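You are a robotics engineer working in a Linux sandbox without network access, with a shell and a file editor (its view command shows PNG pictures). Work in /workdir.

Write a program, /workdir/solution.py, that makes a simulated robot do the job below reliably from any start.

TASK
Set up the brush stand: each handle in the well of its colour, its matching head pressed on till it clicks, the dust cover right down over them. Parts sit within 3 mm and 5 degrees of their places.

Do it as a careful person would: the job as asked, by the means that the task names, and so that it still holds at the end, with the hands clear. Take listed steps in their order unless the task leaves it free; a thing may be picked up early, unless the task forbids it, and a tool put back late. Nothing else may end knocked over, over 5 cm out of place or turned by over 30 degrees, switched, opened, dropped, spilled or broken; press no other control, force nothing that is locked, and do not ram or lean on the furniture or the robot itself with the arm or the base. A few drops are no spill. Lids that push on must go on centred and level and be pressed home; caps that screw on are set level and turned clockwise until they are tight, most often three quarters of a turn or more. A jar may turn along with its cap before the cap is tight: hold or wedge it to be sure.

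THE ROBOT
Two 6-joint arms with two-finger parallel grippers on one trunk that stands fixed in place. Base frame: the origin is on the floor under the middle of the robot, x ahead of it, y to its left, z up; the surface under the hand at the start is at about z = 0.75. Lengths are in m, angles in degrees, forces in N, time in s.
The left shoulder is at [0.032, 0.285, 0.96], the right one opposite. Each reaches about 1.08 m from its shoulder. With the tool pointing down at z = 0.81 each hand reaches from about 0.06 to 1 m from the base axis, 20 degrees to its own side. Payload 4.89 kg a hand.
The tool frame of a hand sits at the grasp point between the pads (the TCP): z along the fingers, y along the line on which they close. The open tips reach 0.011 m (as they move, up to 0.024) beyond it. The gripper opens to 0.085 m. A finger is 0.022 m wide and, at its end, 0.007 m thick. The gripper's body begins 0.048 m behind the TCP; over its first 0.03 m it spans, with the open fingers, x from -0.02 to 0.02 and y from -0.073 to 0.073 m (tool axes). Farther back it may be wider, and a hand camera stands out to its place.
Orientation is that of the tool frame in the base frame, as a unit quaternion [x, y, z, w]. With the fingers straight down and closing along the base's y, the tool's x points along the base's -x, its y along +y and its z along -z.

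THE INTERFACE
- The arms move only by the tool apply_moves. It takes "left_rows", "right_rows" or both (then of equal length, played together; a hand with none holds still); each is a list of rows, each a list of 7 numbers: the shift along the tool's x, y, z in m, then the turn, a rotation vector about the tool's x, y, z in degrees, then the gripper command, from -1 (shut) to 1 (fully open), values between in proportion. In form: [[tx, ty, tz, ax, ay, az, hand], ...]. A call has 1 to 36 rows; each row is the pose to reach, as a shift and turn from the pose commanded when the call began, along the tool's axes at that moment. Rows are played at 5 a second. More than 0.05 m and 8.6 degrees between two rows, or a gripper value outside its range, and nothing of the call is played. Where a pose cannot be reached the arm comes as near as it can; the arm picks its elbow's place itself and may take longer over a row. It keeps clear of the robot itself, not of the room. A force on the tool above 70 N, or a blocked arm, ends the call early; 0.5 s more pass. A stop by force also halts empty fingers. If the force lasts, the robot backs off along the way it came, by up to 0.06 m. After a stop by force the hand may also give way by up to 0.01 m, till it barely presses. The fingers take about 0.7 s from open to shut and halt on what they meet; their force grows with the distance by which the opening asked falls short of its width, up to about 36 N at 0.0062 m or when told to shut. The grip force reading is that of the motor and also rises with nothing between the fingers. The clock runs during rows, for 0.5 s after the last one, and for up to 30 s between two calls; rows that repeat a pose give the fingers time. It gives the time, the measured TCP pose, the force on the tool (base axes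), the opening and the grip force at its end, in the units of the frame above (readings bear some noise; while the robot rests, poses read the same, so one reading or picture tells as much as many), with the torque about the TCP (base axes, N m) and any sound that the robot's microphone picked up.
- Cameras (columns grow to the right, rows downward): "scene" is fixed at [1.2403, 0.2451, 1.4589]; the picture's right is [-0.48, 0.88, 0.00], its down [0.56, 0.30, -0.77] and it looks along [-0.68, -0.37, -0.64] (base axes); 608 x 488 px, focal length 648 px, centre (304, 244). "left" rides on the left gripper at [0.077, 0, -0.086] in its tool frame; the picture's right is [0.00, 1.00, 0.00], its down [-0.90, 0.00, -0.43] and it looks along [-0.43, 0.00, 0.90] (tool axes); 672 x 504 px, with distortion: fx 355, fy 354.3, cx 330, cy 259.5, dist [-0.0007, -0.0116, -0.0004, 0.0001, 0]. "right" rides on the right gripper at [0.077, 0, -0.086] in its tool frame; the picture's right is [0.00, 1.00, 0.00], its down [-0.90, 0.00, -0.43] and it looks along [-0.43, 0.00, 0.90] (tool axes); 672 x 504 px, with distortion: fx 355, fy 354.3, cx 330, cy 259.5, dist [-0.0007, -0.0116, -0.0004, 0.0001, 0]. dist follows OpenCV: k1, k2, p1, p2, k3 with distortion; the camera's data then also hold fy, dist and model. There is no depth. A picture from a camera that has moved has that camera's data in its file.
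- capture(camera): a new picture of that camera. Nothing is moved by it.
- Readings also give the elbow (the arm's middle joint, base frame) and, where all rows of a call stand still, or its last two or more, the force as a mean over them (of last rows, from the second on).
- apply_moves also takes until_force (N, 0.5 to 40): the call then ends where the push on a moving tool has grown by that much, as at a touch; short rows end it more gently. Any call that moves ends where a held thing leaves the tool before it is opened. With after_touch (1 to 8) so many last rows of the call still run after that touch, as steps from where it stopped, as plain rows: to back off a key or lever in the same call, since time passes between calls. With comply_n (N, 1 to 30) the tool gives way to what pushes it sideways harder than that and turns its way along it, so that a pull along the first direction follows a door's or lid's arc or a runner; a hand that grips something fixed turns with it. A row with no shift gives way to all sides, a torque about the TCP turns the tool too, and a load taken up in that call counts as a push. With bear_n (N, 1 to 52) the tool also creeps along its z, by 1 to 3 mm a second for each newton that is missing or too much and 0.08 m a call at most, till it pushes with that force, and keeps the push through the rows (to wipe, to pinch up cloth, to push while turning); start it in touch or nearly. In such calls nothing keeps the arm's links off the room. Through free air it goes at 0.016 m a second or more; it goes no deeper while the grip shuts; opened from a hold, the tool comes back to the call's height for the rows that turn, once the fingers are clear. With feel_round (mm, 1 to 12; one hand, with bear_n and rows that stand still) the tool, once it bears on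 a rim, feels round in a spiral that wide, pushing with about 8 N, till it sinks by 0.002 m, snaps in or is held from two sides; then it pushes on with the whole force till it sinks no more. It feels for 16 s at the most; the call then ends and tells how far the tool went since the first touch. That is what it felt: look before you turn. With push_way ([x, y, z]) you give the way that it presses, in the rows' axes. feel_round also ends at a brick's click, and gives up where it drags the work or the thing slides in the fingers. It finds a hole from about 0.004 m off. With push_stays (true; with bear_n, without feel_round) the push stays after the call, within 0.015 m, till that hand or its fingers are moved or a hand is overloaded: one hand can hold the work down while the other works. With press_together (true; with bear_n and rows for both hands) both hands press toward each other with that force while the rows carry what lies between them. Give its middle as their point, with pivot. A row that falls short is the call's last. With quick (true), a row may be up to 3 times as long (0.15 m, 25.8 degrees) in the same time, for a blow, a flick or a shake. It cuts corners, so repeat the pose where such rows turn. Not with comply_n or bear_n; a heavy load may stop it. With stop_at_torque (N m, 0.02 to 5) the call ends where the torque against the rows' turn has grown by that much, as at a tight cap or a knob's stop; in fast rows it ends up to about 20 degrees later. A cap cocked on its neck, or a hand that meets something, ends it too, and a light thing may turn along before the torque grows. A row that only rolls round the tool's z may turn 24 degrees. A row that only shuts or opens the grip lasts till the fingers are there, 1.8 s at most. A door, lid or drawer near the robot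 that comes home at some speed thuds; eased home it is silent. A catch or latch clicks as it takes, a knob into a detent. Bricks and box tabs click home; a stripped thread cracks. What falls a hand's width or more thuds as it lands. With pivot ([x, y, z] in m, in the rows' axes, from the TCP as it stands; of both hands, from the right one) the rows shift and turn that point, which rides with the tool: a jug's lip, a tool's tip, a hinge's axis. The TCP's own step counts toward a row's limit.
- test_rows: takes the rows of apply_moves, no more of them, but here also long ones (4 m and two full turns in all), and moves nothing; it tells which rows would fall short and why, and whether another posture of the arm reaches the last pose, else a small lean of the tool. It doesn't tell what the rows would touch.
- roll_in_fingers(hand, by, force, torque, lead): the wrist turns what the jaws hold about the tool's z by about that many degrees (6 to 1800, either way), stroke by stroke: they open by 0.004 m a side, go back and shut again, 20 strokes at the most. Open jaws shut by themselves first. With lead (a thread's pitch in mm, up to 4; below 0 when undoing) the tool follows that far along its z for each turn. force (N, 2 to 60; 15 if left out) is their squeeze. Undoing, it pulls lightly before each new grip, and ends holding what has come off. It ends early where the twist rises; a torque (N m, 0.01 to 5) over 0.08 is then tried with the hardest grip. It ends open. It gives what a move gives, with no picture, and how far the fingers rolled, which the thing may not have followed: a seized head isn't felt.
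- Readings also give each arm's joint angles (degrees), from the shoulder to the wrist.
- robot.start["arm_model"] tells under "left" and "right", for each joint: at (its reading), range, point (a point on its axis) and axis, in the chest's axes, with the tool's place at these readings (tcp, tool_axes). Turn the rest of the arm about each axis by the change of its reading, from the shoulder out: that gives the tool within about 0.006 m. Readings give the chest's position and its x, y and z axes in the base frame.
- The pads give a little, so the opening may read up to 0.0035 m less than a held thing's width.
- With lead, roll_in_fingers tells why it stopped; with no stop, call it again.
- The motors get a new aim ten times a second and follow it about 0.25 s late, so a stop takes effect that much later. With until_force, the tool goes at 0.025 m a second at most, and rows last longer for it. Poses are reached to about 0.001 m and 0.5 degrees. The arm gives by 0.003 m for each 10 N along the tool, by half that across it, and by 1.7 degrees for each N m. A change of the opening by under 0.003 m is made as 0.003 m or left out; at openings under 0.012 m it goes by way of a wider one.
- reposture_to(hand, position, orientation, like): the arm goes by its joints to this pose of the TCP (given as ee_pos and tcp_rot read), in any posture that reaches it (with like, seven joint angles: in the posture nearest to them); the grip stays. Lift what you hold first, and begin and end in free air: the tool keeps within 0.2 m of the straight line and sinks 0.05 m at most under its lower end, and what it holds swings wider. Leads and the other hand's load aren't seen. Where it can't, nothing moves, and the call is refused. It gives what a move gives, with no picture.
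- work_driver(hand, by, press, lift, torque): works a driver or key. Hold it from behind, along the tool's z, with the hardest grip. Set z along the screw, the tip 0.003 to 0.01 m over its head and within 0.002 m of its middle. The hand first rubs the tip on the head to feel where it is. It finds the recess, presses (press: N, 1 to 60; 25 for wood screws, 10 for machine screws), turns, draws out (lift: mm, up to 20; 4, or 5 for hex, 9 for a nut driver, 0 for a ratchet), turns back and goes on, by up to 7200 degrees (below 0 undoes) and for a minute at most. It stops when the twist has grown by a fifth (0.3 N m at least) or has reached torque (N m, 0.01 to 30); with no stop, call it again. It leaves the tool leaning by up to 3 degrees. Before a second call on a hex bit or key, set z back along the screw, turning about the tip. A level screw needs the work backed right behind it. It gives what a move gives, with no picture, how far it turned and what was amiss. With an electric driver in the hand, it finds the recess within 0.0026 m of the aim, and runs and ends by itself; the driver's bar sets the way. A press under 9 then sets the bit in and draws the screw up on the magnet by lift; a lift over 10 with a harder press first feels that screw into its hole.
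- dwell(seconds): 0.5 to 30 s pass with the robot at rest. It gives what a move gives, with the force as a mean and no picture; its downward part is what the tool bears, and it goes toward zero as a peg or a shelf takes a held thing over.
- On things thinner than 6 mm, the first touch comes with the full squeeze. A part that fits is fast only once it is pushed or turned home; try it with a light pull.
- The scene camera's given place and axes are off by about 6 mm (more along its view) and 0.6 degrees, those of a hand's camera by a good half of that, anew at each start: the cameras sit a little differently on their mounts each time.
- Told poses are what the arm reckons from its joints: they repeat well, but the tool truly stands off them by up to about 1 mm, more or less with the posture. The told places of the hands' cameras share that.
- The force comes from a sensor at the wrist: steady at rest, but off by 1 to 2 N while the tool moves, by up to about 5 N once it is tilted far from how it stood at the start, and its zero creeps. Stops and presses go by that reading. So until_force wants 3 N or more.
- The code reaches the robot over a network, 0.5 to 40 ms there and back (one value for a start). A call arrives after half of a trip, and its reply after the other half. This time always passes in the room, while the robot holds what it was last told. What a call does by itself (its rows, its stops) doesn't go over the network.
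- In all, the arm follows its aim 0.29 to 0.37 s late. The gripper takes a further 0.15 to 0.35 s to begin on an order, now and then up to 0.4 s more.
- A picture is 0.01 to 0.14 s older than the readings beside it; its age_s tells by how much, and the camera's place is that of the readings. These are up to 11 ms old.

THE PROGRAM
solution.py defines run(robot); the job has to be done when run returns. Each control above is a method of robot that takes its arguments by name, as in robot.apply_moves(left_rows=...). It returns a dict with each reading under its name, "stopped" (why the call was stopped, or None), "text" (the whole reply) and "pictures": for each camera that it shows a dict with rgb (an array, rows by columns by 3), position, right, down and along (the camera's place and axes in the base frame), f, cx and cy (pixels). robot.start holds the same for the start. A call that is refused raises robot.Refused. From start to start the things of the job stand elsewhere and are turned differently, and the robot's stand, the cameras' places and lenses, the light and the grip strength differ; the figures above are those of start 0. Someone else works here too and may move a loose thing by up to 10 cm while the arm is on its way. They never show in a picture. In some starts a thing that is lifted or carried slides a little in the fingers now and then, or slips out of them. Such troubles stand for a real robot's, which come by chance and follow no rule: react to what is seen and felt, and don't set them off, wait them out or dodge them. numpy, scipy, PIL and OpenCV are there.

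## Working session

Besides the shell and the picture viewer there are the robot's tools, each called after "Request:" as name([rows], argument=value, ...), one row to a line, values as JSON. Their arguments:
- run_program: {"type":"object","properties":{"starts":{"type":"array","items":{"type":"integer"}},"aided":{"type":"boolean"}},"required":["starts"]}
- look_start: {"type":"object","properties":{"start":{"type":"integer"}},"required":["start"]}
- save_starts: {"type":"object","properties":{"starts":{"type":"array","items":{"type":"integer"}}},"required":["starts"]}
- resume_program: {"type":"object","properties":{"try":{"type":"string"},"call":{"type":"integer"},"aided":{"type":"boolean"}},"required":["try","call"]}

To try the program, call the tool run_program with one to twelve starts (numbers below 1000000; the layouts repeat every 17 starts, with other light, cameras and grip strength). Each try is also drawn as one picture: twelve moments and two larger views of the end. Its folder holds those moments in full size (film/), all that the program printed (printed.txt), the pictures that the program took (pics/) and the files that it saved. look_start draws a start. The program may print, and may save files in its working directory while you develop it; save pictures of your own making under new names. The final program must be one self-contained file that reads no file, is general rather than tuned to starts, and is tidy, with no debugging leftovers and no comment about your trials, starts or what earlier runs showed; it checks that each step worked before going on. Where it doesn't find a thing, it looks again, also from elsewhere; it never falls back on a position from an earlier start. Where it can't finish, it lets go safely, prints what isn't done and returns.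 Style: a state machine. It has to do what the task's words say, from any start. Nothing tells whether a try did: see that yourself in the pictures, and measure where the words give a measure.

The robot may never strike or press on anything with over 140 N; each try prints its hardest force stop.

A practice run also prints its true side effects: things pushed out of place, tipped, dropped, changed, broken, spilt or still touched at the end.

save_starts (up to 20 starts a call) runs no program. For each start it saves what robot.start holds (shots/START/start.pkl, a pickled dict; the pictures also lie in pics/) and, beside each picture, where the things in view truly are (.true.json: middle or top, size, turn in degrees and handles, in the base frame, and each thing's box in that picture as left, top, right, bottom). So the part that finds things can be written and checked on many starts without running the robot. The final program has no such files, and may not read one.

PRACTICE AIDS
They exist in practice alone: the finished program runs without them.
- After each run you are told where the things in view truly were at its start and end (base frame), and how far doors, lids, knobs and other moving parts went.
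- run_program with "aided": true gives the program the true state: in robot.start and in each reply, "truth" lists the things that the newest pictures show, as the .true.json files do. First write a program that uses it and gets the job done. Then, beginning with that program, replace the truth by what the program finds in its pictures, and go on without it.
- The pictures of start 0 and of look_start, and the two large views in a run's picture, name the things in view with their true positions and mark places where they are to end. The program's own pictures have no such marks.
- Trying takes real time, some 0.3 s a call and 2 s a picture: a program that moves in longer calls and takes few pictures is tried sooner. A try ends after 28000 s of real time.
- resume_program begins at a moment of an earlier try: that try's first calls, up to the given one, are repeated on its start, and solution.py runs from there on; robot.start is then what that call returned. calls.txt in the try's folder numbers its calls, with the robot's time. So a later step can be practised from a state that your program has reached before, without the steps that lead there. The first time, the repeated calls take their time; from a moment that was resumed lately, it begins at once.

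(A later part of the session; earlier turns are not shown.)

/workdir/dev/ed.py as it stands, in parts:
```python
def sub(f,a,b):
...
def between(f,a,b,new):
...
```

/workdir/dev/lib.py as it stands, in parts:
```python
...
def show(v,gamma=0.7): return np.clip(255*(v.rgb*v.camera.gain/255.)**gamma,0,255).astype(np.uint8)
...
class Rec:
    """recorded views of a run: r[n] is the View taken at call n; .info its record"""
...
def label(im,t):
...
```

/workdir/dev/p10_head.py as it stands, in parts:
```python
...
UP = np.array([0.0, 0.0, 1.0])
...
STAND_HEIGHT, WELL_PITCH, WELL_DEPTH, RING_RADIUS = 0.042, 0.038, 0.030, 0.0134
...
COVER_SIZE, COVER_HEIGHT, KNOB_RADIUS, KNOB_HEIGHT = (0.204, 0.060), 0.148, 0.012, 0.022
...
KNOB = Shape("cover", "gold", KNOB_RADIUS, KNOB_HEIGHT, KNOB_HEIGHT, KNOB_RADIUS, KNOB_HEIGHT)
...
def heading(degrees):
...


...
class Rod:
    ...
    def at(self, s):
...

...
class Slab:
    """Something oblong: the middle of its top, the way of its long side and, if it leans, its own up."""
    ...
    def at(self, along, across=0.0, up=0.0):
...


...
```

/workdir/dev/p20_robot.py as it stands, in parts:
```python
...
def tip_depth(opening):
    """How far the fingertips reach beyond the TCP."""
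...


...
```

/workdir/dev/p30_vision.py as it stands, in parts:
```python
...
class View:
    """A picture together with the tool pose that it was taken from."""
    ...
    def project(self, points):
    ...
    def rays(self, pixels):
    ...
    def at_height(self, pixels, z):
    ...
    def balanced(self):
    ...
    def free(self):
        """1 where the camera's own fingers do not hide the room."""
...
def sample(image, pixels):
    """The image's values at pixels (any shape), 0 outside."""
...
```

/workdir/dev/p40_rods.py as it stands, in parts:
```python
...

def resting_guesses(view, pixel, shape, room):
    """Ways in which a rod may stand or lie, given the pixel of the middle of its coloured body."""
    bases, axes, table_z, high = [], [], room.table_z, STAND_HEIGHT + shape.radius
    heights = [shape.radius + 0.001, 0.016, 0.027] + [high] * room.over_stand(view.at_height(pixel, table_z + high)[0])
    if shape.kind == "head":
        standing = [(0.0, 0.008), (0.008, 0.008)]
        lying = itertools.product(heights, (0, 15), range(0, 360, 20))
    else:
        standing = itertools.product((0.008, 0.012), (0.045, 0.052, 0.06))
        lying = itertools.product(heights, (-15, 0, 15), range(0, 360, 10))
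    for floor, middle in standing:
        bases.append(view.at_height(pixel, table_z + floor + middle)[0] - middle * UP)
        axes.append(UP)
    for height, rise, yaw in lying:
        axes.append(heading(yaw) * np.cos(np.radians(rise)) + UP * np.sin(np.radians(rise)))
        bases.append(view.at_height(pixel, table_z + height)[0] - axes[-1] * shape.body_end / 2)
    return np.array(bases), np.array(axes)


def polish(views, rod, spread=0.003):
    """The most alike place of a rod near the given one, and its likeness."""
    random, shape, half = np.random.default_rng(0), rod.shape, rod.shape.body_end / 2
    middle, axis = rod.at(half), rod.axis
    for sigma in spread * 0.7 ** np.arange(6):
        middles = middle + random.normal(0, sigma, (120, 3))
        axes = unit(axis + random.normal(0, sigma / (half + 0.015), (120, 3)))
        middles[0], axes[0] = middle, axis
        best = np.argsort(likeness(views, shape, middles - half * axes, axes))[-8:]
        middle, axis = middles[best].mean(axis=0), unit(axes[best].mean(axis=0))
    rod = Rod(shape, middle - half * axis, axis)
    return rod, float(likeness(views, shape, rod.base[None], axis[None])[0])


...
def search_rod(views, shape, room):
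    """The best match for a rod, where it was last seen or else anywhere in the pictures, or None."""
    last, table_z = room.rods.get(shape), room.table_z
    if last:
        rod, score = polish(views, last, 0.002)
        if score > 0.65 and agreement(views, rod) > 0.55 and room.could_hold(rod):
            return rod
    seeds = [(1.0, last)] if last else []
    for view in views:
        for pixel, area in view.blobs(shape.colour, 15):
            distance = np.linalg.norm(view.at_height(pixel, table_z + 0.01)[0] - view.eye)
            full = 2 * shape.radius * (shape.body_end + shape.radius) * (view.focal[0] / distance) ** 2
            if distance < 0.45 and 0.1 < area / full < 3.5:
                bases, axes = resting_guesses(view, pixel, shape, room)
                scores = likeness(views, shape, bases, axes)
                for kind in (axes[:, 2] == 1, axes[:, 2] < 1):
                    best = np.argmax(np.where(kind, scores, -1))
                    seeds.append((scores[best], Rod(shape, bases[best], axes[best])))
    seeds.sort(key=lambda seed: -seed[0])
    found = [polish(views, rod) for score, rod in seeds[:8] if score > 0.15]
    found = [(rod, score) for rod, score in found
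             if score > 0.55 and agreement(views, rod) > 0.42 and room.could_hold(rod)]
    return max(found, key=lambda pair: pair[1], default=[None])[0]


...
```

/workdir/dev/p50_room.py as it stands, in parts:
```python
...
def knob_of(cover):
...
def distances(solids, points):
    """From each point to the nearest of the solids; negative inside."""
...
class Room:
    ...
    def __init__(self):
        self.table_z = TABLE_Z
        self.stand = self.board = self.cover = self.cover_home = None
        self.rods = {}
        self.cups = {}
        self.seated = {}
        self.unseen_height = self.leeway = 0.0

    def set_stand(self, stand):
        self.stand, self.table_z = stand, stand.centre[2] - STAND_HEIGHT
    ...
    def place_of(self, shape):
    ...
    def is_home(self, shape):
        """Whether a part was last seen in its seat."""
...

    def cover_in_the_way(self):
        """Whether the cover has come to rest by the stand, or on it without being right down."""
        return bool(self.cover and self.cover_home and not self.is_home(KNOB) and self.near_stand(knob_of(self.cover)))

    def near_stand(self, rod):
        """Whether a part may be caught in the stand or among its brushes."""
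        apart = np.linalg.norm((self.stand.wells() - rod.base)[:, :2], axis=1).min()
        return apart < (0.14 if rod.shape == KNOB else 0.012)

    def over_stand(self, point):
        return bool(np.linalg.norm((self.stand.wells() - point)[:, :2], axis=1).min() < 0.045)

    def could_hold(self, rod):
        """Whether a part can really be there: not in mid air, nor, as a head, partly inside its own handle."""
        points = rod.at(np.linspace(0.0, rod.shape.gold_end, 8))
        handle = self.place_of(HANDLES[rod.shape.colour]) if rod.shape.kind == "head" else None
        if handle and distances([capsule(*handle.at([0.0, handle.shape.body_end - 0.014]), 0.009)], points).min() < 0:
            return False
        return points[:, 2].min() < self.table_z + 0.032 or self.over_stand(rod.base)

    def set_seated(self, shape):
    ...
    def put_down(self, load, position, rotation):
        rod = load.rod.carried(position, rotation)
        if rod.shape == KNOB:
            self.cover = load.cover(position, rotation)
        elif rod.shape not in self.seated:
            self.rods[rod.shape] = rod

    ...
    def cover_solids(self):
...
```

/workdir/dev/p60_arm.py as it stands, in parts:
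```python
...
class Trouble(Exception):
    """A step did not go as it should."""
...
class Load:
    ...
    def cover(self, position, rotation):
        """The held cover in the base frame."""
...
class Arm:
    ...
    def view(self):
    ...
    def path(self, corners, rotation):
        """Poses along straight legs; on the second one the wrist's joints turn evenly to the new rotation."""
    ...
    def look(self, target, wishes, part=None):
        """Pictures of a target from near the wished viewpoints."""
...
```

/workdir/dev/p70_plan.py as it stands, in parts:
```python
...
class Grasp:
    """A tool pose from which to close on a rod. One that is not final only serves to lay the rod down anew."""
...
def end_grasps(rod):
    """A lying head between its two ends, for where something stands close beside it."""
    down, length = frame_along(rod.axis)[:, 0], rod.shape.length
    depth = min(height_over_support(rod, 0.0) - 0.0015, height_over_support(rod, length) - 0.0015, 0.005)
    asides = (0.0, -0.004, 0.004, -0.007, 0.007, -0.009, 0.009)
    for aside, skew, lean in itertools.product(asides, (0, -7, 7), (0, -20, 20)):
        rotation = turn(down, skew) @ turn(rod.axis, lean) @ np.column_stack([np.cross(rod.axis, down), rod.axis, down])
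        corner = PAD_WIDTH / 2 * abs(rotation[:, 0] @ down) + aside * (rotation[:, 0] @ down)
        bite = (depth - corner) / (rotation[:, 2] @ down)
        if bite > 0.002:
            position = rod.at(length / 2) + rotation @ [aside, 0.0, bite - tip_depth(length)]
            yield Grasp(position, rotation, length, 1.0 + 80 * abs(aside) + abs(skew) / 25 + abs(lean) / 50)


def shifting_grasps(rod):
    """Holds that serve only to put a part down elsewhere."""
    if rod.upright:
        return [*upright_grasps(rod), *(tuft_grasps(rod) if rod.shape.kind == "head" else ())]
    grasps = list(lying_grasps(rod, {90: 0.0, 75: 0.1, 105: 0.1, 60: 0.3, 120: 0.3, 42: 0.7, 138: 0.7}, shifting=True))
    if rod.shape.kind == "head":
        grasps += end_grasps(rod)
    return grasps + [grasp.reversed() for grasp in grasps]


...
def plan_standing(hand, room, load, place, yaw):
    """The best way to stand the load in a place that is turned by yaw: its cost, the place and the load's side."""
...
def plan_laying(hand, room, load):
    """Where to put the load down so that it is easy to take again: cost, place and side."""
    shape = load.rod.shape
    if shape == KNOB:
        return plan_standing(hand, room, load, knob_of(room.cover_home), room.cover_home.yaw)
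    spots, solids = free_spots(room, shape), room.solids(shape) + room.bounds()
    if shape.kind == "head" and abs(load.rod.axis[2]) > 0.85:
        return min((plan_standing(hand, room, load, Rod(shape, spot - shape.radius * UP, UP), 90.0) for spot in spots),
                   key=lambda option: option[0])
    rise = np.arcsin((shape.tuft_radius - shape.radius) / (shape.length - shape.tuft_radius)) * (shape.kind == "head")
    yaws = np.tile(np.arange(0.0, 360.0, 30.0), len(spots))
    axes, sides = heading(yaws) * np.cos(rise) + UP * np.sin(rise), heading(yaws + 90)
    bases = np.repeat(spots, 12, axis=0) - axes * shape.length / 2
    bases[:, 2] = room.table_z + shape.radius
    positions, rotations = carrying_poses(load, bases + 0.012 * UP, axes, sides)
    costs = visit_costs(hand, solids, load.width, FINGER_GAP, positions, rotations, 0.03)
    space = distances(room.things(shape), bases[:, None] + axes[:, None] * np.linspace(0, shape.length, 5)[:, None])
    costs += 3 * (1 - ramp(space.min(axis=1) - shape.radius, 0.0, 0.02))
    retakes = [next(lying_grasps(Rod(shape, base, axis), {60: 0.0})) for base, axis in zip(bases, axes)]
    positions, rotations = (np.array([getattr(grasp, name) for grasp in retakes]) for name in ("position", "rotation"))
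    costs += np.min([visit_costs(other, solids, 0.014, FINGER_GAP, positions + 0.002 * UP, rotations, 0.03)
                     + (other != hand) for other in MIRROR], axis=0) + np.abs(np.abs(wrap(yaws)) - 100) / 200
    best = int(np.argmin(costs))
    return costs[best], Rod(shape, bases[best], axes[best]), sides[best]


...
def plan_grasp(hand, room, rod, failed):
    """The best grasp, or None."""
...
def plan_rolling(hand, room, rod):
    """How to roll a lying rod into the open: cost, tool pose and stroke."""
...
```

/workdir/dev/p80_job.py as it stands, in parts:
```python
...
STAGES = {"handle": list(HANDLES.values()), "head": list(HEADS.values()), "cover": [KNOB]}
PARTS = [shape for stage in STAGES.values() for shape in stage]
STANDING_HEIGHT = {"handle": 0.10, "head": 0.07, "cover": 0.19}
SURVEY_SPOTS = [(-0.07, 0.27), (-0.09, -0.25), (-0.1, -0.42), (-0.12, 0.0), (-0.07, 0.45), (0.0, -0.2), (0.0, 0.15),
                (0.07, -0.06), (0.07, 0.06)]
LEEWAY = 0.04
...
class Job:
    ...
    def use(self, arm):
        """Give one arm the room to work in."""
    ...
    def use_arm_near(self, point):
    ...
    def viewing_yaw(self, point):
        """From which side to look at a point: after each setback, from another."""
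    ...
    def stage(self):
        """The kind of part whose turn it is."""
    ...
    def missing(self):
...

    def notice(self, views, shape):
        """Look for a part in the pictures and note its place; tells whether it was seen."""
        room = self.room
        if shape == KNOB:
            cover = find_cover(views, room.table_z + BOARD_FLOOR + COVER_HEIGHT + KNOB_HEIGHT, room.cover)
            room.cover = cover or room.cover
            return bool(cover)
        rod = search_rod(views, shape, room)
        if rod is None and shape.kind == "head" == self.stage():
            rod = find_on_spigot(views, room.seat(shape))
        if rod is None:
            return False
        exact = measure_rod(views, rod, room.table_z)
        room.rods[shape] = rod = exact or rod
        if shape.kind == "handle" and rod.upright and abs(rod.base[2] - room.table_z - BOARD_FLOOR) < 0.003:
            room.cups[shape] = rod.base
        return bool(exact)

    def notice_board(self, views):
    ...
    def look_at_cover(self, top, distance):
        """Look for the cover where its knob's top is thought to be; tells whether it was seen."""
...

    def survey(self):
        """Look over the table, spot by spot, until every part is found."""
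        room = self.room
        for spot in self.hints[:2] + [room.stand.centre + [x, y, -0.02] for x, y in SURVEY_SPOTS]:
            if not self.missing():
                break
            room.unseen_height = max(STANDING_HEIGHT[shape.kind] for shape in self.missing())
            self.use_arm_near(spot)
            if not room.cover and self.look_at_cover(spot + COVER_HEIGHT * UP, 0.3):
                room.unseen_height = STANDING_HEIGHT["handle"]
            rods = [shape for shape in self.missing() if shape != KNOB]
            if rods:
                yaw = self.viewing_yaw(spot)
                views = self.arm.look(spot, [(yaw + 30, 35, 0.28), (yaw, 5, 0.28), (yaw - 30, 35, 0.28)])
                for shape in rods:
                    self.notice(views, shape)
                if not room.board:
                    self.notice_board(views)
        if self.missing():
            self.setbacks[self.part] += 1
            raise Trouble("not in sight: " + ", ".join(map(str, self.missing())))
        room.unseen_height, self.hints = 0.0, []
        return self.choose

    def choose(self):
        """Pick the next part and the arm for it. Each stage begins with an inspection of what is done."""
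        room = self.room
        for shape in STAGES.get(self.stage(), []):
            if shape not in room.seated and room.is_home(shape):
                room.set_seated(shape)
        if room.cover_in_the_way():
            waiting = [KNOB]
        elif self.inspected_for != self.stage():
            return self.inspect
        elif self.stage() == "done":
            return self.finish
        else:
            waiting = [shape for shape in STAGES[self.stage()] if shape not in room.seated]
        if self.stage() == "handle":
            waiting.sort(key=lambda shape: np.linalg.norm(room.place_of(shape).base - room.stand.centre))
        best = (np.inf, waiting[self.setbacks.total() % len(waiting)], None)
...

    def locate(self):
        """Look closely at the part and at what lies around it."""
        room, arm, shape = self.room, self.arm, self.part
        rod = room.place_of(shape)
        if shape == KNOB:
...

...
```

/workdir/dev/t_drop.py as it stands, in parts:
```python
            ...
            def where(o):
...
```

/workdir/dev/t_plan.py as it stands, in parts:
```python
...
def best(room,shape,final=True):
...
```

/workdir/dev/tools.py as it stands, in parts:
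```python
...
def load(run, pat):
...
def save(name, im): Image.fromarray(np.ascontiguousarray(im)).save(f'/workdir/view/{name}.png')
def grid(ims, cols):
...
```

View /workdir/view/a.png

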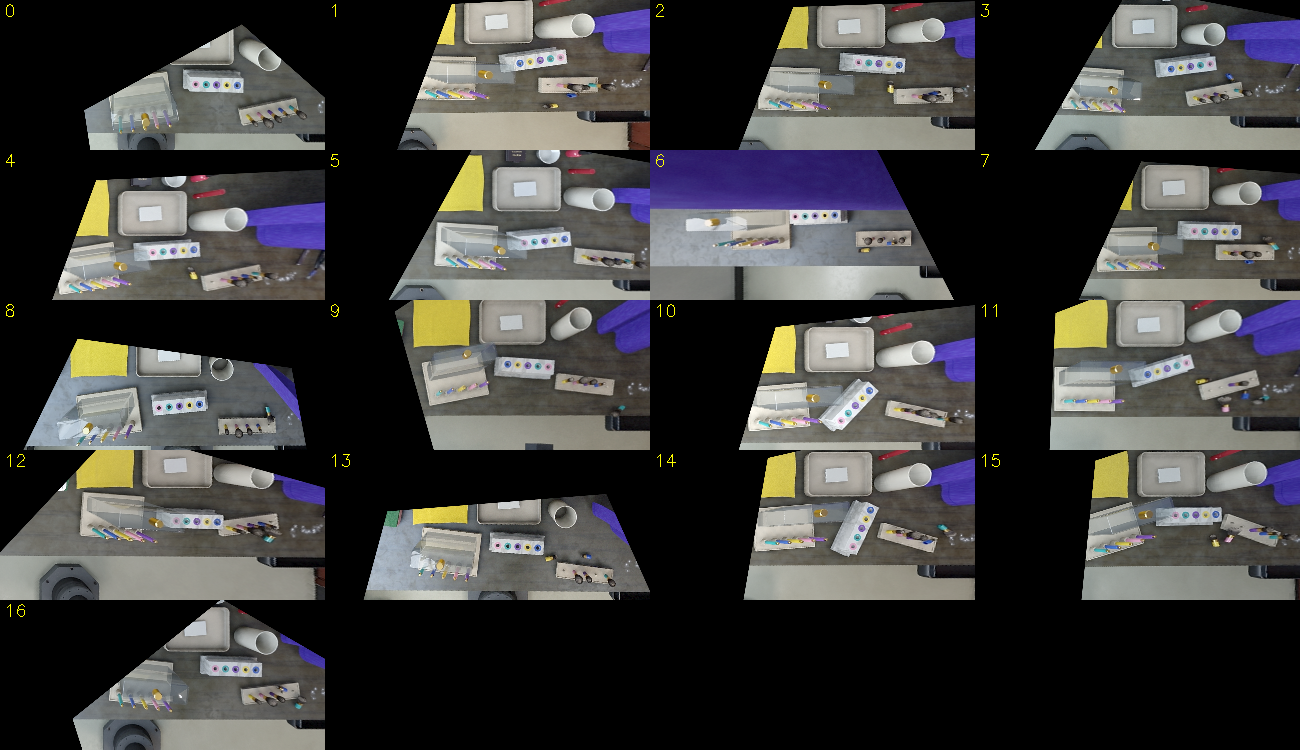

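```bash
cd /workdir/dev; cat > t_side.py <<'EOF'
from lib import *
ims=[]; seen=set()
xs,ys=np.meshgrid(np.arange(1.1,.55,-.0025),np.arange(.85,.05,-.0025),indexing='ij'); P=np.stack([xs,ys,np.full_like(xs,.75)],-1)
for d in sorted(glob.glob('/workdir/runs/0*_start*'))[::-1]:
    s=int(d.split('start')[1])%17
    if s in seen or not glob.glob(d+'/rec.pkl'): continue
    r=Rec(d.split('/')[-1]); best=None
    for n,i in r.info.items():
        v=View(dict(rgb=np.zeros((504,672,3),np.uint8),f=i['focal'][0],fy=i['focal'][1],cx=i['centre'][0],cy=i['centre'][1],dist=i['dist']),r.cams[i['hand']],i['position'],i['rotation'],i['opening'])
        sc=sample(v.free(),v.project(P[40:180:8,40:200:8])).sum()*(v.eye[2]>.95)+v.eye[1]*20
        if best is None or sc>best[0]: best=(sc,n)
    v=r[best[1]]; im=sample(show(v),v.project(P)); im=np.ascontiguousarray(im)
    for y in (.4,.5,.6): im[:,int((.85-y)/.0025)]=(255,255,0)
    seen.add(s); ims.append(label(im,s))
    if len(seen)==16: break
save('a',grid(ims,4))
EOF
python3 t_side.py
```

```text
(no output)
```

View /workdir/view/a.png

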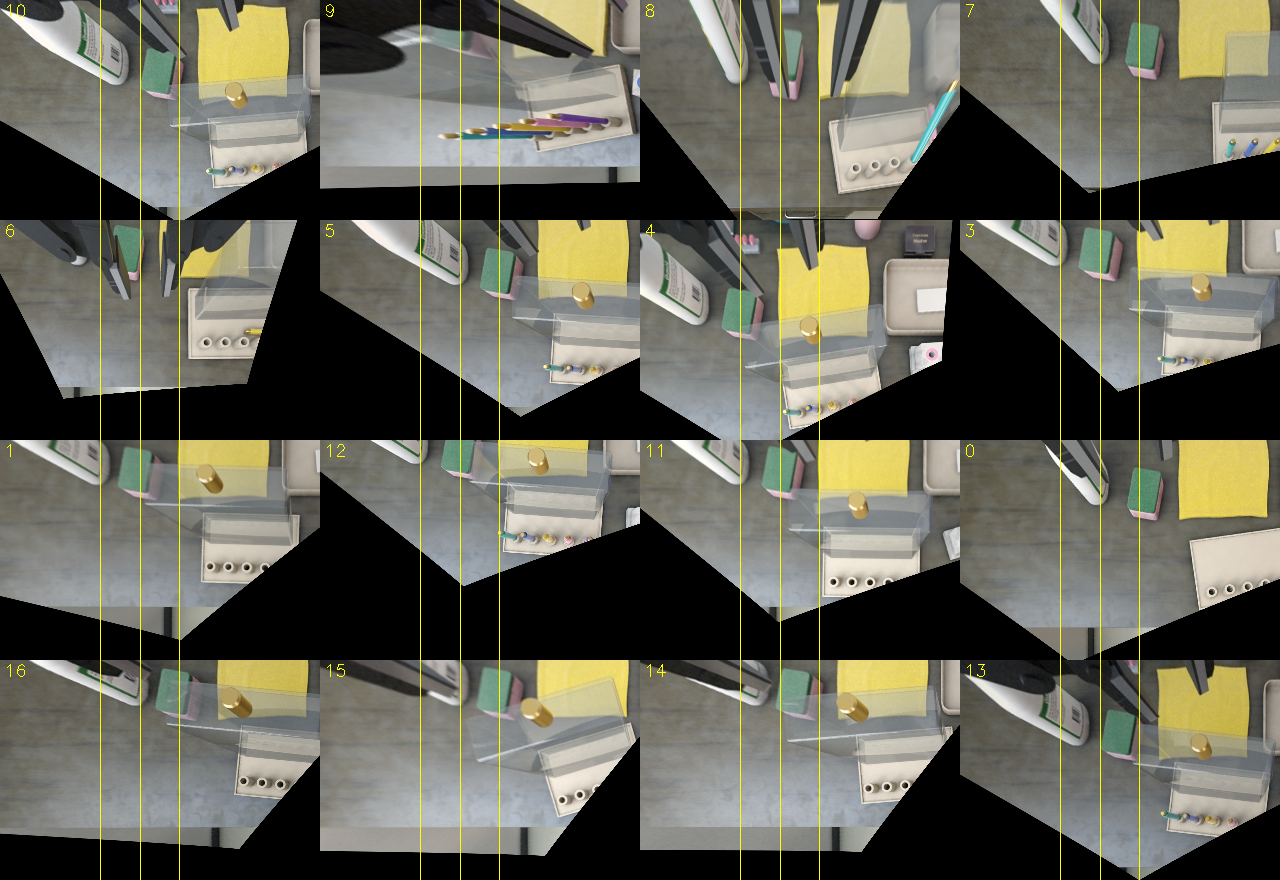

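```bash
cd /workdir/dev; rm -rf /tmp/dev_bak9; cp -r /workdir/dev /tmp/dev_bak9; cat ed.py; cat p45_boxes.py | sed -n 1,232p
```

```text
def sub(f,a,b):
    f='/workdir/dev/'+f; s=open(f).read(); assert s.count(a)==1,(f,a[:60],s.count(a)); open(f,'w').write(s.replace(a,b))
def between(f,a,b,new):
    f='/workdir/dev/'+f; s=open(f).read(); i=s.index(a); j=s.index(b,i+1) if b else len(s); open(f,'w').write(s[:i]+new+s[j:])


# ---------------------------------------------------------------- finding the head board and the cover

def rectangle_sides(size, counts):
    """Points (along, across) on a rectangle's four sides and the outward way of each."""
    points, ways = [], []
    for k, sign in itertools.product((0, 1), (-1, 1)):
        way, side = sign * np.eye(2)[1 - k], np.linspace(-0.46, 0.46, counts[k]) * size[k]
        points.append(np.outer(side, np.eye(2)[k]) + way * size[1 - k] / 2)
        ways.append(np.tile(way, (counts[k], 1)))
    return np.concatenate(points), np.concatenate(ways)


def beige(view):
    def make():
        rgb = view.balanced()
        value = rgb.max(axis=2)
        return ramp((rgb[..., 0] - rgb[..., 2]) / (value + 0.01), 0.03, 0.08) * ramp(value, 0.25, 0.4)
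    return view.cached("beige", make)


def find_board(views, table_z):
    """The board of the heads: a light oblong of known size on the dark table."""
    points, ways = rectangle_sides(BOARD_SIZE, (9, 4))
    offsets = np.concatenate([points - 0.005 * ways, points + 0.009 * ways])
    weights = np.repeat([1, -1], len(points)) / len(points)
    plan = Plan(views[0].at_height(views[0].centre - [0, 50], table_z + BOARD_RIM)[0], 0.25)
    seen = sum(plan.of(view, view.free()) for view in views)
    light = sum(plan.of(view, beige(view) * view.free()) for view in views) / np.maximum(seen, 1)
    score, centre, yaw = plan.best(light, offsets, weights, np.arange(0, 180, 3))
    return fit_board(views, Slab(centre, yaw)) if score > 0.55 else None


def fit_board(views, board):
    """The board, moved so that its rim lies on the pictures' edges; None where they are not there."""
    points, ways = rectangle_sides(BOARD_SIZE, (24, 10))

    def posed(x):
        return Slab(np.array([x[0], x[1], board.centre[2]]), x[2])

    def misfit(x):
        return np.concatenate([dot(view.project(posed(x).at(*points[good].T)) - edges, normals)[:, 0]
                               for view, good, edges, normals in found])

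    x = np.array([*board.centre[:2], board.yaw])
    for reach in (8, 4, 2):
        rim, found = posed(x).at(*points.T), []
        out = posed(x).at(*ways.T) - posed(x).centre
        for view in views:
            pixels, normals = outline_normals(view, rim, np.cross(UP, out), out)
            edges, fall = find_edges(view.hsv()[2], pixels, normals, reach)
            good = (fall > 0.06) & (dot(view.eye - rim, out)[:, 0] < 0.015) & (sample(view.free(), pixels) > 0.99)
            found.append((view, good, edges[good], normals[good]))
        used = np.concatenate([np.abs(ways[good]) for _, good, _, _ in found]).sum(axis=0)
        if used[0] < 4 or used[1] < 12:
            return None
        x = least_squares(misfit, x, loss="cauchy", f_scale=reach / 4, x_scale=[1e-3, 1e-3, 1]).x
    return posed(x) if np.mean(np.abs(misfit(x)) < 1.2) > 0.6 else None


def knob_outline(view, knob):
    """Points on the outline of the cover's knob, with their outward ways."""
    ways, top = RING @ frame_along(knob.axis).T, knob.at(KNOB_HEIGHT)
    near = dot(ways, view.eye - top) > KNOB_RADIUS
    return np.where(near, knob.base + KNOB_RADIUS * ways, top - 0.001 * knob.axis + (KNOB_RADIUS - 0.0004) * ways), ways


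def knob_likeness(view, knob):
    pixels = view.project(knob_outline(view, knob)[0])
    middle = pixels.mean(axis=0)
    core, rim, outside = (sample(view.mask("gold"), middle + (pixels - middle) * k).mean() for k in (0.4, 0.8, 1.3))
    return (core + rim) / 2 - outside


def knob_edges(view, knob, reach):
    """The points of the knob's outline that the picture shows clearly, with their edge pixels and normals."""
    points, ways = knob_outline(view, knob)
    side = facing(view.eye, knob.base, knob.axis, KNOB_HEIGHT)[1]
    flank = knob.at(np.linspace(0.003, KNOB_HEIGHT - 0.003, 6))
    tangents = np.concatenate([np.cross(knob.axis, ways), np.tile(knob.axis, (12, 1))])
    ways = np.concatenate([ways, np.repeat([side, -side], 6, axis=0)])
    points = np.concatenate([points, flank + KNOB_RADIUS * side, flank - KNOB_RADIUS * side])
    pixels, normals = outline_normals(view, points, tangents, ways)
    edges, fall = find_edges(view.strength("gold") * not_cloth(view), pixels, normals, reach)
    good = (fall > 0.03) & (sample(view.free(), pixels) > 0.99)
    return points[good], edges[good], normals[good]


def fit_knob(views, knob, lean_slack):
    """The knob, moved so that its outline lies on the pictures' edges, or None; the slack is the doubt in its lean."""
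    def posed(x):
        axis = unit([*x[3:5], 1.0])
        return Rod(KNOB, x[:3] - KNOB_HEIGHT / 2 * axis, axis)

    def misfit(x):
        moved = posed(x)
        swing = Rot.from_rotvec(np.cross(knob.axis, moved.axis)).as_matrix()
        errors = [dot(view.project(moved.base + (points - knob.base) @ swing.T) - edges, normals)[:, 0] + x[5]
                  for view, (points, edges, normals) in found]
        return np.concatenate(errors + [[(x[2] - height) / 0.01, x[5]], x[3:5] / lean_slack])

    x = np.array([*knob.at(KNOB_HEIGHT / 2), 0.0, 0.0, 0.0])
    height = x[2]
    for reach in (7, 5, 4, 2.5):
        found = [(view, knob_edges(view, knob, reach)) for view in views]
        if sum(len(edges[0]) for _, edges in found) < 25:
            return None
        x = least_squares(misfit, x, loss="cauchy", f_scale=reach / 4, x_scale=[1e-3] * 3 + [0.05] * 2 + [1]).x
        knob = posed(x)
    return knob


def not_cloth(view):
    """0 where a pixel is yellower than gold."""
    return view.cached("not cloth", lambda: 1 - ramp(view.hsv()[0], 45, 49) * (view.hsv()[0] < 90))


def cover_edges(cover):
    """The edges of the cover's clear body, outside and inside, as pairs of corners."""
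    corners = np.array(list(itertools.product((-0.5, 0.5), (-0.5, 0.5), (0, 1))))
    pairs = np.array([(a, b) for a, b in itertools.combinations(corners, 2) if np.sum(a != b) == 1])
    edges = np.concatenate([pairs * (np.array([*COVER_SIZE, COVER_HEIGHT]) - inset) for inset in COVER_INSETS])
    return cover.at(*np.moveaxis(edges - (KNOB_HEIGHT + COVER_HEIGHT) * UP, -1, 0))


def edge_support(view, ends, play):
    """For straight edges given by their ends: how steadily the brightness steps across each, within play pixels."""
    light = view.cached("light", lambda: np.log(view.balanced().mean(axis=2) + 0.08))
    line = view.project(ends[:, :1] + np.linspace(0.04, 0.96, 48)[:, None] * (ends[:, 1:] - ends[:, :1]))
    along = np.gradient(line, axis=1)
    normals = unit(np.stack([along[..., 1], -along[..., 0]], axis=-1))
    profile = sample(light, line[:, :, None] + normals[:, :, None] * np.arange(-play - 1, play + 1.1, 0.5)[:, None])
    steps = np.tanh((profile[..., 4:] - profile[..., :-4]) / 0.12) * (sample(view.free(), line) > 0.99)[..., None]
    support = np.abs(steps.reshape(len(ends), 6, 8, -1).mean(axis=2)).mean(axis=1).max(axis=1)
    return support * ramp(np.linalg.norm(line[:, -1] - line[:, 0], axis=1), 0, 200)


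def cover_support(views, cover, play):
    """How well the pictures show the cover's edges."""
    edges = cover_edges(cover)
    return np.mean([edge_support(view, edges, play).sum() for view in views])


def fit_cover(views, cover, drops, turns):
    """Of the given drops and turns of the cover, those that suit its edges best, and how well these show."""
    def tried(drops, turns, play):
        grid = np.array(list(itertools.product(drops, turns)))
        covers = [replace(cover, centre=cover.centre - drop * UP, yaw=cover.yaw + turned) for drop, turned in grid]
        return grid, np.array([cover_support(views, moved, play) for moved in covers])

    grid, scores = tried(drops, turns, 3)
    drop, turned = grid[np.argmax(scores)]
    grid, scores = tried(drop + np.linspace(-0.0015, 0.0015, 7), turned + np.linspace(-2, 2, 21), 1.5)
    return *np.average(grid, axis=0, weights=np.maximum(scores - 0.93 * scores.max(), 1e-9)), scores.max()


def fit_lean(views, cover):
    """The cover, swung about its knob until its edges show best, and how well they show."""
    random, middle = np.random.default_rng(0), knob_of(cover).at(KNOB_HEIGHT / 2)
    for sigma, play in [(0.05, 7), (0.035, 5), (0.02, 3), (0.012, 2), (0.006, 1.5)]:
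        swung = Rot.from_rotvec(random.normal(0, sigma, (80, 3))).as_matrix() @ cover.axes()
        covers = [Slab(middle + KNOB_HEIGHT / 2 * axes[:, 2], azimuth(axes[:, 0]), up=axes[:, 2]) for axes in swung]
        cover = max([cover] + covers, key=lambda option: cover_support(views, option, play))
    return cover, cover_support(views, cover, 1.5)


def find_cover(views, top_z, last):
    """The cover by its gold knob, whose top is expected near the given height, and by its faint edges.

    How it leant when it was last seen serves as one more guess."""
    def with_body(knob):
        cover = Slab(knob.at(KNOB_HEIGHT), 0.0, up=knob.axis)
        _, cover.yaw, support = fit_cover(views, cover, [0.0], np.arange(0.0, 180.0, 2.0))
        return cover, support

    guesses = [Rod(KNOB, view.at_height(pixel, z - 0.008)[0] - 0.014 * UP, UP) for view in views
               for pixel, _ in view.blobs("gold", 150) for z in top_z + np.array([-0.03, -0.01, 0.0, 0.015, 0.03])]
    scores = [second_best([knob_likeness(view, guess) for view in views]) for guess in guesses]
    if not guesses or max(scores) < 0.2:
        return None
    plumb, leaning = (fit_knob(views, guesses[int(np.argmax(scores))], slack) for slack in (1e-5, 1.0))
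    cover, support = with_body(replace(plumb, axis=UP)) if plumb else (None, 0.0)
    if leaning and len(views) > 1:
        starts = [with_body(leaning)[0]] + [last] * bool(last and last.up[2] < 1)
        other, better = max((fit_lean(views, start) for start in starts), key=lambda option: option[1])
        if better > 1.15 * support and angle_between(other.up, UP) > 1.5:
            cover, support = other, better
    return cover if support > (4.0 if len(views) > 1 else 2.0) else None


def follow_held_cover(view, load):
    """Correct the load if the picture shows that the cover has slid or turned in the fingers; tells whether so."""
    drop, turned, support = fit_cover([view], load.cover(view.position, view.rotation),
                                      np.arange(-0.0015, 0.015, 0.0015), np.arange(-14, 14.1, 0.8))
    slid = support > 3.0 and (drop > 0.002 or abs(turned) > 0.9)
    if slid:
        load.slide_down(drop)
        load.side = turn(load.rod.axis, turned) @ load.side
    return slid


def swing_in_fingers(view, rod):
    """By how many degrees the picture shows a held head to have swung away from the given place.

    It is in shadow there, so only the purity of its colours is used, which tells the rims of sleeve and ferrule."""
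    shape, value = rod.shape, view.hsv()[2] + 0.04
    own, gold = view.strength(shape.colour) / value, view.strength("gold") / value
    swings, slides = np.arange(-70, 71, 5.0), np.arange(-0.01, 0.0101, 0.0005)
    axes = Rot.from_rotvec(np.outer(swings, view.rotation[:, 1]), degrees=True).apply(rod.axis)[:, None]
    bases = rod.at(shape.body_end / 2 + slides)[:, None, None] - shape.body_end / 2 * axes
    angles, scores = np.radians(np.linspace(-60, 60, 13))[:, None], -np.abs(swings) / 1000
    for s, radius, image in [(0.0, shape.radius, -own), (shape.body_end, shape.radius, own - gold),
                             (shape.gold_end, shape.gold_radius, gold)]:
        toward, side, _ = facing(view.eye, bases, axes, s)
        toward = np.where((s == 0) & (dot(view.eye - bases, axes) < 0), -toward, toward)
        rim = bases + s * axes + radius * (np.cos(angles) * toward + np.sin(angles) * side)
        before, after = (sample(image, view.project(rim + step * rod.axis)) for step in (-0.0006, 0.0006))
        contrast = (before - after).mean(axis=-1)
        scores = scores + np.maximum(contrast, 0.95 * cv2.dilate(contrast, np.ones((5, 1))))
    return abs(swings[np.argmax(scores.max(axis=0))])


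def has_left(view, rod, others):
    """Whether a picture shows that a part is no longer in its place, which the other things must not hide."""
    if rod.shape == KNOB:
        return knob_likeness(view, rod) < 0.25
    points = rod_outline(view, rod, first_seen(rod))[0]
    if len(points) < 20 or np.sum(sample(view.free(), view.project(points)) > 0.99) < 20:
        return False
    sights = points[:, None] + unit(view.eye - points)[:, None] * np.arange(0.008, 0.1, 0.004)[:, None]
    return np.mean(distances(others, sights).min(axis=1) < 0.001) < 0.2 and agreement([view], rod) < 0.3
```

```bash
cd /workdir/dev; python3 - <<'EOF'
from ed import *
# A: cover aside
sub('p50_room.py','''        self.unseen_height = self.leeway = 0.0
''','''        self.unseen_height = self.leeway = 0.0
        self.cover_wanted_aside = False
''')
between('p50_room.py','    def cover_in_the_way(self):','    def near_stand(','''    def cover_in_the_way(self):
        """Whether the cover is wanted aside, or has come to rest by the stand or on it without being right down."""
        if not self.cover or self.is_home(KNOB):
            return False
        return self.cover_wanted_aside or bool(self.cover_home and self.near_stand(knob_of(self.cover)))

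    def cover_aside(self):
        """The cover on the table beside its first place, on the side away from the stand."""
        x, y, _ = (self.cover_home or self.cover).centre
        return Slab(np.array([x - 0.045, y + np.copysign(0.28, y - self.stand.centre[1]),
                              self.table_z + COVER_HEIGHT + KNOB_HEIGHT]), 90.0)

    def cover_hinders(self, point, reach):
        """Whether the cover stands near a point and has not been set aside yet."""
        return bool(self.cover and distances(self.cover_solids(), point) < reach
                    and np.linalg.norm(self.cover.centre - self.cover_aside().centre) > 0.06)

''')
sub('p50_room.py','''            self.cover = load.cover(position, rotation)
''','''            self.cover, self.cover_wanted_aside = load.cover(position, rotation), False
''')
sub('p70_plan.py','''        return plan_standing(hand, room, load, knob_of(room.cover_home), room.cover_home.yaw)
''','''        place = room.cover_aside() if room.cover_wanted_aside else room.cover_home or room.cover
        return plan_standing(hand, room, load, knob_of(place), place.yaw)
''')
sub('p45_boxes.py','''def has_left(''','''def looks_bare(view, points):
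    """Whether a picture shows plain table, without the outline of any thing, at the points."""
    light = np.log(cv2.GaussianBlur(view.balanced(), (0, 0), 1.5) + 0.1)
    outlines, pixels = np.hypot(*np.gradient(light, axis=(0, 1))).max(axis=2), view.project(points)
    seen = sample(cv2.erode(view.free(), np.ones((25, 25))), pixels) > 0.99
    return seen.mean() > 0.8 and np.mean(sample(outlines, pixels)[seen] > 0.04) < 0.005


def has_left(''')
# job
between('p80_job.py','''        if self.missing():
            self.setbacks[self.part] += 1''','    def locate(self):','''        if not self.missing():
            self.hints = []
        elif not room.cover or (STAGES[self.stage()][0] in PARTS and not self.waiting()):
            pass
        room.unseen_height = 0.0
        return self.choose

    def choose(self):
        pass

''')
EOF
cp /tmp/dev_bak9/p80_job.py p80_job.py; python3 - <<'EOF'
import sys; sys.path.insert(0,'/workdir/dev')
from ed import *
sub('p80_job.py','''    def notice(self, views, shape):''','''    def waiting(self):
        """The parts whose turn it is and whose places are known."""
        return [shape for shape in STAGES.get(self.stage(), [])
                if shape not in self.room.seated and shape not in self.missing()]

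    def notice(self, views, shape):''')
between('p80_job.py','    def survey(self):','    def locate(self):','''    def survey(self):
        """Look over the table, spot by spot, for the missing parts. One that is hidden may show once others are gone."""
        room = self.room
        for spot in self.hints[:2] + [room.stand.centre + [x, y, -0.02] for x, y in SURVEY_SPOTS]:
            if not self.missing():
                self.hints = []
                break
            room.unseen_height = max(STANDING_HEIGHT[shape.kind] for shape in self.missing())
            self.use_arm_near(spot)
            if not room.cover and self.look_at_cover(spot + COVER_HEIGHT * UP, 0.3):
                room.unseen_height = STANDING_HEIGHT["handle"]
            rods = [shape for shape in self.missing() if shape != KNOB]
            if rods:
                yaw = self.viewing_yaw(spot)
                views = self.arm.look(spot, [(yaw + 30, 35, 0.28), (yaw, 5, 0.28), (yaw - 30, 35, 0.28)])
                for shape in rods:
                    self.notice(views, shape)
                if not room.board:
                    self.notice_board(views)
        if not self.missing() or (room.cover and self.waiting()):
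            room.unseen_height = 0.0
            return self.choose
        if any(room.cover_hinders(hint, 0.2) for hint in self.hints):
            return self.make_room
        self.setbacks[self.part] += 1
        raise Trouble("not in sight: " + ", ".join(map(str, self.missing())))

    def choose(self):
        """Pick the next part and the arm for it. Each stage begins with an inspection of what is done."""
        room = self.room
        for shape in filter(room.is_home, self.waiting()):
            room.set_seated(shape)
        waiting = self.waiting()
        if room.cover_in_the_way():
            waiting = [KNOB]
        elif self.inspected_for != self.stage():
            return self.inspect
        elif not waiting:
            return self.finish if self.stage() == "done" else self.survey
        if self.stage() == "handle":
            waiting.sort(key=lambda shape: np.linalg.norm(room.place_of(shape).base - room.stand.centre))
        best = (np.inf, waiting[self.setbacks.total() % len(waiting)], None)
        for (order, shape), arm in itertools.product(enumerate(waiting), self.arms):
            cost = 0.6 * order + 0.6 * self.setbacks[shape] + 0.4 * (arm is not self.arm)
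            if cost < best[0] and (grasp := plan_grasp(arm.hand, room, room.place_of(shape), self.failed_grasps)):
                best = min(best, (cost + grasp.cost, shape, arm), key=lambda option: option[0])
        _, self.part, arm = best
        rod = room.place_of(self.part)
        awkward = arm is None or (self.setbacks[self.part] > 3 and not rod.upright)
        if awkward and self.part != KNOB and room.cover_hinders(rod.at(rod.shape.length / 2), 0.1):
            return self.make_room
        if arm is None and not room.leeway:
            room.leeway = LEEWAY
            return self.choose
        self.use(arm or min(self.arms, key=lambda arm: plan_rolling(arm.hand, room, rod)[0]))
        return self.locate

    def make_room(self):
        """The cover hides a part or keeps the hand from it: see that there is bare table to set it aside on."""
        room, place = self.room, self.room.cover_aside()
        along, across = np.meshgrid(np.linspace(-0.11, 0.11, 111), np.linspace(-0.04, 0.04, 41))
        ground = place.at(along, across, -COVER_HEIGHT - KNOB_HEIGHT)
        self.use_arm_near(place.centre)
        views = self.arm.look(ground[20, 55], [(self.viewing_yaw(place.centre), 5, 0.35)])
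        if not any(looks_bare(view, ground) for view in views):
            raise Trouble("there is no free place for the cover")
        room.cover_wanted_aside, room.unseen_height = True, 0.0
        return self.choose

''')
# C: leaning guesses
between('p40_rods.py','def resting_guesses(','def polish(','''def resting_guesses(view, pixel, shape, room):
    """Ways in which a rod may stand, lie or lean, given the pixel of the middle of its coloured body."""
    bases, axes, table_z, high = [], [], room.table_z, STAND_HEIGHT + shape.radius
    heights = [shape.radius + 0.001, 0.016, 0.027] + [high] * room.over_stand(view.at_height(pixel, table_z + high)[0])
    if shape.kind == "head":
        standing = [(0.0, 0.008), (0.008, 0.008)]
        lying = itertools.product(heights, (-25, 0, 15, 35, 55), range(0, 360, 20))
    else:
        standing = itertools.product((0.008, 0.012), (0.045, 0.052, 0.06))
        lying = itertools.product(heights, range(-60, 61, 15), range(0, 360, 10))
    for floor, middle in standing:
        bases.append(view.at_height(pixel, table_z + floor + middle)[0] - middle * UP)
        axes.append(UP)
    heights, rises, yaws = np.array(list(lying)).T
    rises, ray = np.radians(rises)[:, None], view.rays(pixel)[0]
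    leaning = heading(yaws) * np.cos(rises) + UP * np.sin(rises)
    heights = table_z + heights[:, None] + shape.body_end / 2 * np.maximum(np.abs(np.sin(rises)) - 0.1, 0)
    middles = view.eye + ray * (heights - view.eye[2]) / min(ray[2], -1e-3)
    return np.concatenate([bases, middles - leaning * shape.body_end / 2]), np.concatenate([axes, leaning])


''')
sub('p40_rods.py','''                for kind in (axes[:, 2] == 1, axes[:, 2] < 1):
                    best = np.argmax(np.where(kind, scores, -1))
''','''                kinds = np.digitize(np.abs(axes[:, 2]), (0.3, 0.99))
                for kind in range(3):
                    best = np.argmax(np.where(kinds == kind, scores, -1))
''')
sub('p40_rods.py','seeds[:8]','seeds[:10]')
sub('p50_room.py','self.table_z + 0.032 or','self.table_z + 0.036 or')
# E: end grasps
between('p70_plan.py','''        bite = (depth - corner) / (rotation[:, 2] @ down)''','def shifting_grasps','''        bite = max((depth - corner) / (rotation[:, 2] @ down), 0.003)
        position = rod.at(length / 2) + rotation @ [aside, 0.0, bite - tip_depth(length)]
        yield Grasp(position, rotation, length, 1.0 + 80 * abs(aside) + abs(skew) / 25 + abs(lean) / 50)


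''')
EOF
cat t_false.py; cat t_cases.py; cat t_mch.py
```

```text
from lib import *
from multiprocessing import Pool
def one(run):
    rows=[]; r=Rec(run)
    for g in groups(r,('survey',))[:6]:
        V=[r[n] for n in g]; T=V[-1].info['truth']; room=room_at(V[-1])
        if len(V)<3: continue
        for sh in [*HANDLES.values(),*HEADS.values()]:
            if sh in room.seated: continue
            known=room.rods.pop(sh,None)
            rod=search_rod(V,sh,room); t=T.get(key_of(sh))
            if rod is None:
                if known: room.rods[sh]=known
                continue
            m=measure_rod(V,rod,room.table_z) or rod; room.rods[sh]=m
            e=np.linalg.norm(m.at(sh.length/2)-t['centre'])*1000 if t else -1
            rows.append((e,run,g[0],str(sh),m.base.round(3).tolist(),round(angle_between(m.axis,UP))))
    return rows
if __name__=='__main__':
    runs=[d.split('/')[-1] for p in sys.argv[1:] for d in sorted(glob.glob(f'/workdir/runs/{p}*')) if glob.glob(d+'/rec.pkl')]
    rows=sum(Pool(2).map(one,runs),[])
    print(len(runs),'runs',sum(0<=x[0]<5 for x in rows),'good')
    for x in rows:
        if not 0<=x[0]<5: print(f'{x[0]:.0f}',*x[1:])
from lib import *
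r=Rec('022_start3004'); v=r[[n for n in r.info if n>250][0]]; room=room_at(v); sh=HEADS['yellow']
for hand in MIRROR:
    t0=time.time(); g=plan_grasp(hand,room,room.rods[sh],[]); print(hand,g and (round(g.cost,2),g.final,g.width,g.rotation[:,2]),time.time()-t0)
g=best_grasp('right',room,room.rods[sh],list(tuft_grasps(room.rods[sh])),plan_laying,[]); print('tuft',g and (g.cost,g.rotation[:,2]))
L=load_of(room.rods[sh],room,g.position,g.rotation,g.width); c,place,side=plan_laying('right',room,L); print(c,place.base); room.rods[sh]=place; g=plan_grasp('right',room,place,[]); print(g.cost,g.final)
r=Rec('022_start3010'); v=r[r.of('inspect')[0]]; room=room_at(v); sh=HANDLES['pink']; room.seated.pop(sh)
ax=heading(-40); room.rods[sh]=Rod(sh,np.array([.87,.068,.7564])-.0435*ax,ax)
for room.leeway in (0,.04):
  for hand in MIRROR:
    t0=time.time(); g=plan_grasp(hand,room,room.rods[sh],[]); print(hand,g and (round(g.cost,2),g.final,g.gap,g.rotation[:,2]),time.time()-t0)
"""Monte Carlo: can a dropped handle be taken?"""
from t_plan import *
from multiprocessing import Pool
def scene(k):
    rng=np.random.default_rng(k); n=k%17; room=room_of(n)
    order=sorted(COLOURS,key=lambda c:np.linalg.norm(room.rods[HANDLES[c]].base-room.stand.centre)); j=rng.integers(5)
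    for c in order[:j]: room.seated[HANDLES[c]]=np.zeros(3); room.rods.pop(HANDLES[c])
    sh=HANDLES[order[j]]; a=room.rods.pop(sh).base; b=room.stand.well(sh.colour)-[.03,0,0]
    things=room.things(sh); hb=room.handle_board(); front=room.landmarks()[:,0].min()-.03; s=np.linspace(.005,.082,12)
    for _ in range(3000):
        c=a+(b-a)*rng.uniform(0.1,1)+rng.normal(0,.03,3); yaw=rng.uniform(0,360); ax=heading(yaw)
        q=(c-hb.centre)@hb.axes(); on=abs(q[0])<.1175 and abs(q[1])<.085
        c[2]=.75+.0064+.008*on
        def gap(c,ax): return (distances(things,c+np.outer(s-.0435,ax)+.0008*UP)-.0064).min()
        if gap(c,ax)<0 or c[0]<front: continue
        way=np.cross(UP,ax)
        for step in range(int(rng.exponential(.04)/.001)):
            if gap(c+.001*way,ax)<0:
                for _ in range(rng.integers(0,30)):   # swing round along what it met
                    opts=[(turn(UP,d)@ax) for d in (-2,2)]; ax2=max(opts,key=lambda x:gap(c+.001*way,x))
                    if gap(c+.001*way,ax2)<0: break
                    ax=ax2; c=c+.001*way
                break
            c=c+.001*way
        q=(c+np.outer([-.04,.04],ax)-hb.centre)@hb.axes()
        if c[0]<front or (on and (np.abs(q[:,0]).max()>.112 or np.abs(q[:,1]).max()>.08)): continue
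        room.rods[sh]=Rod(sh,c-.0435*ax,ax); return room,sh,on
def one(k):
    room,sh,on=scene(k); rod=room.rods[sh]; steps=[]; t0=time.time()
    for _ in range(4):
        gs=[g for h in MIRROR if (g:=plan_grasp(h,room,rod,()))]
        if gs: steps.append('final' if min(gs,key=lambda g:g.cost).final else 'shift'); break
        best=min((plan_rolling(h,room,rod) for h in MIRROR),key=lambda x:x[0])
        if not np.isfinite(best[0]): steps.append('none'); break
        steps.append('roll'); rod.base=rod.base+ROLL*unit(best[3]*[1,1,0])
    return k,'on' if on else 'table','>'.join(steps),time.time()-t0
if __name__=='__main__':
    out=Pool(2).map(one,eval(sys.argv[1]))
    print(sorted(Counter(o[1:3] for o in out).items()),'cpu max',max(o[3] for o in out))
    bad=[o[0] for o in out if not o[2].endswith(('final','shift'))]; print(len(bad),bad)
    ims=[]
    for k in bad[:24]:
        room,sh,on=scene(k); rod=room.rods[sh]; c=rod.at(.0435); g=np.stack(np.meshgrid(np.linspace(.15,-.15,200),np.linspace(.15,-.15,200),indexing='ij'),-1)
        im=np.zeros((200,200,3),np.uint8)
        for z,v in [(.755,60),(.77,110),(.8,170),(.88,240)]:
            im[distances(room.things(sh),np.concatenate([g+c[:2],np.full((200,200,1),z)],-1))<0]=v
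        im[distances(rod_solids(rod,0),np.concatenate([g+c[:2],np.full((200,200,1),c[2])],-1))<0]=(255,60,60)
        im[0]=im[:,0]=(0,0,255); ims.append(label(im,f'{k} {c[0]:.2f} {c[1]:.2f}'))
    if ims: save('a',grid(ims,6))
```

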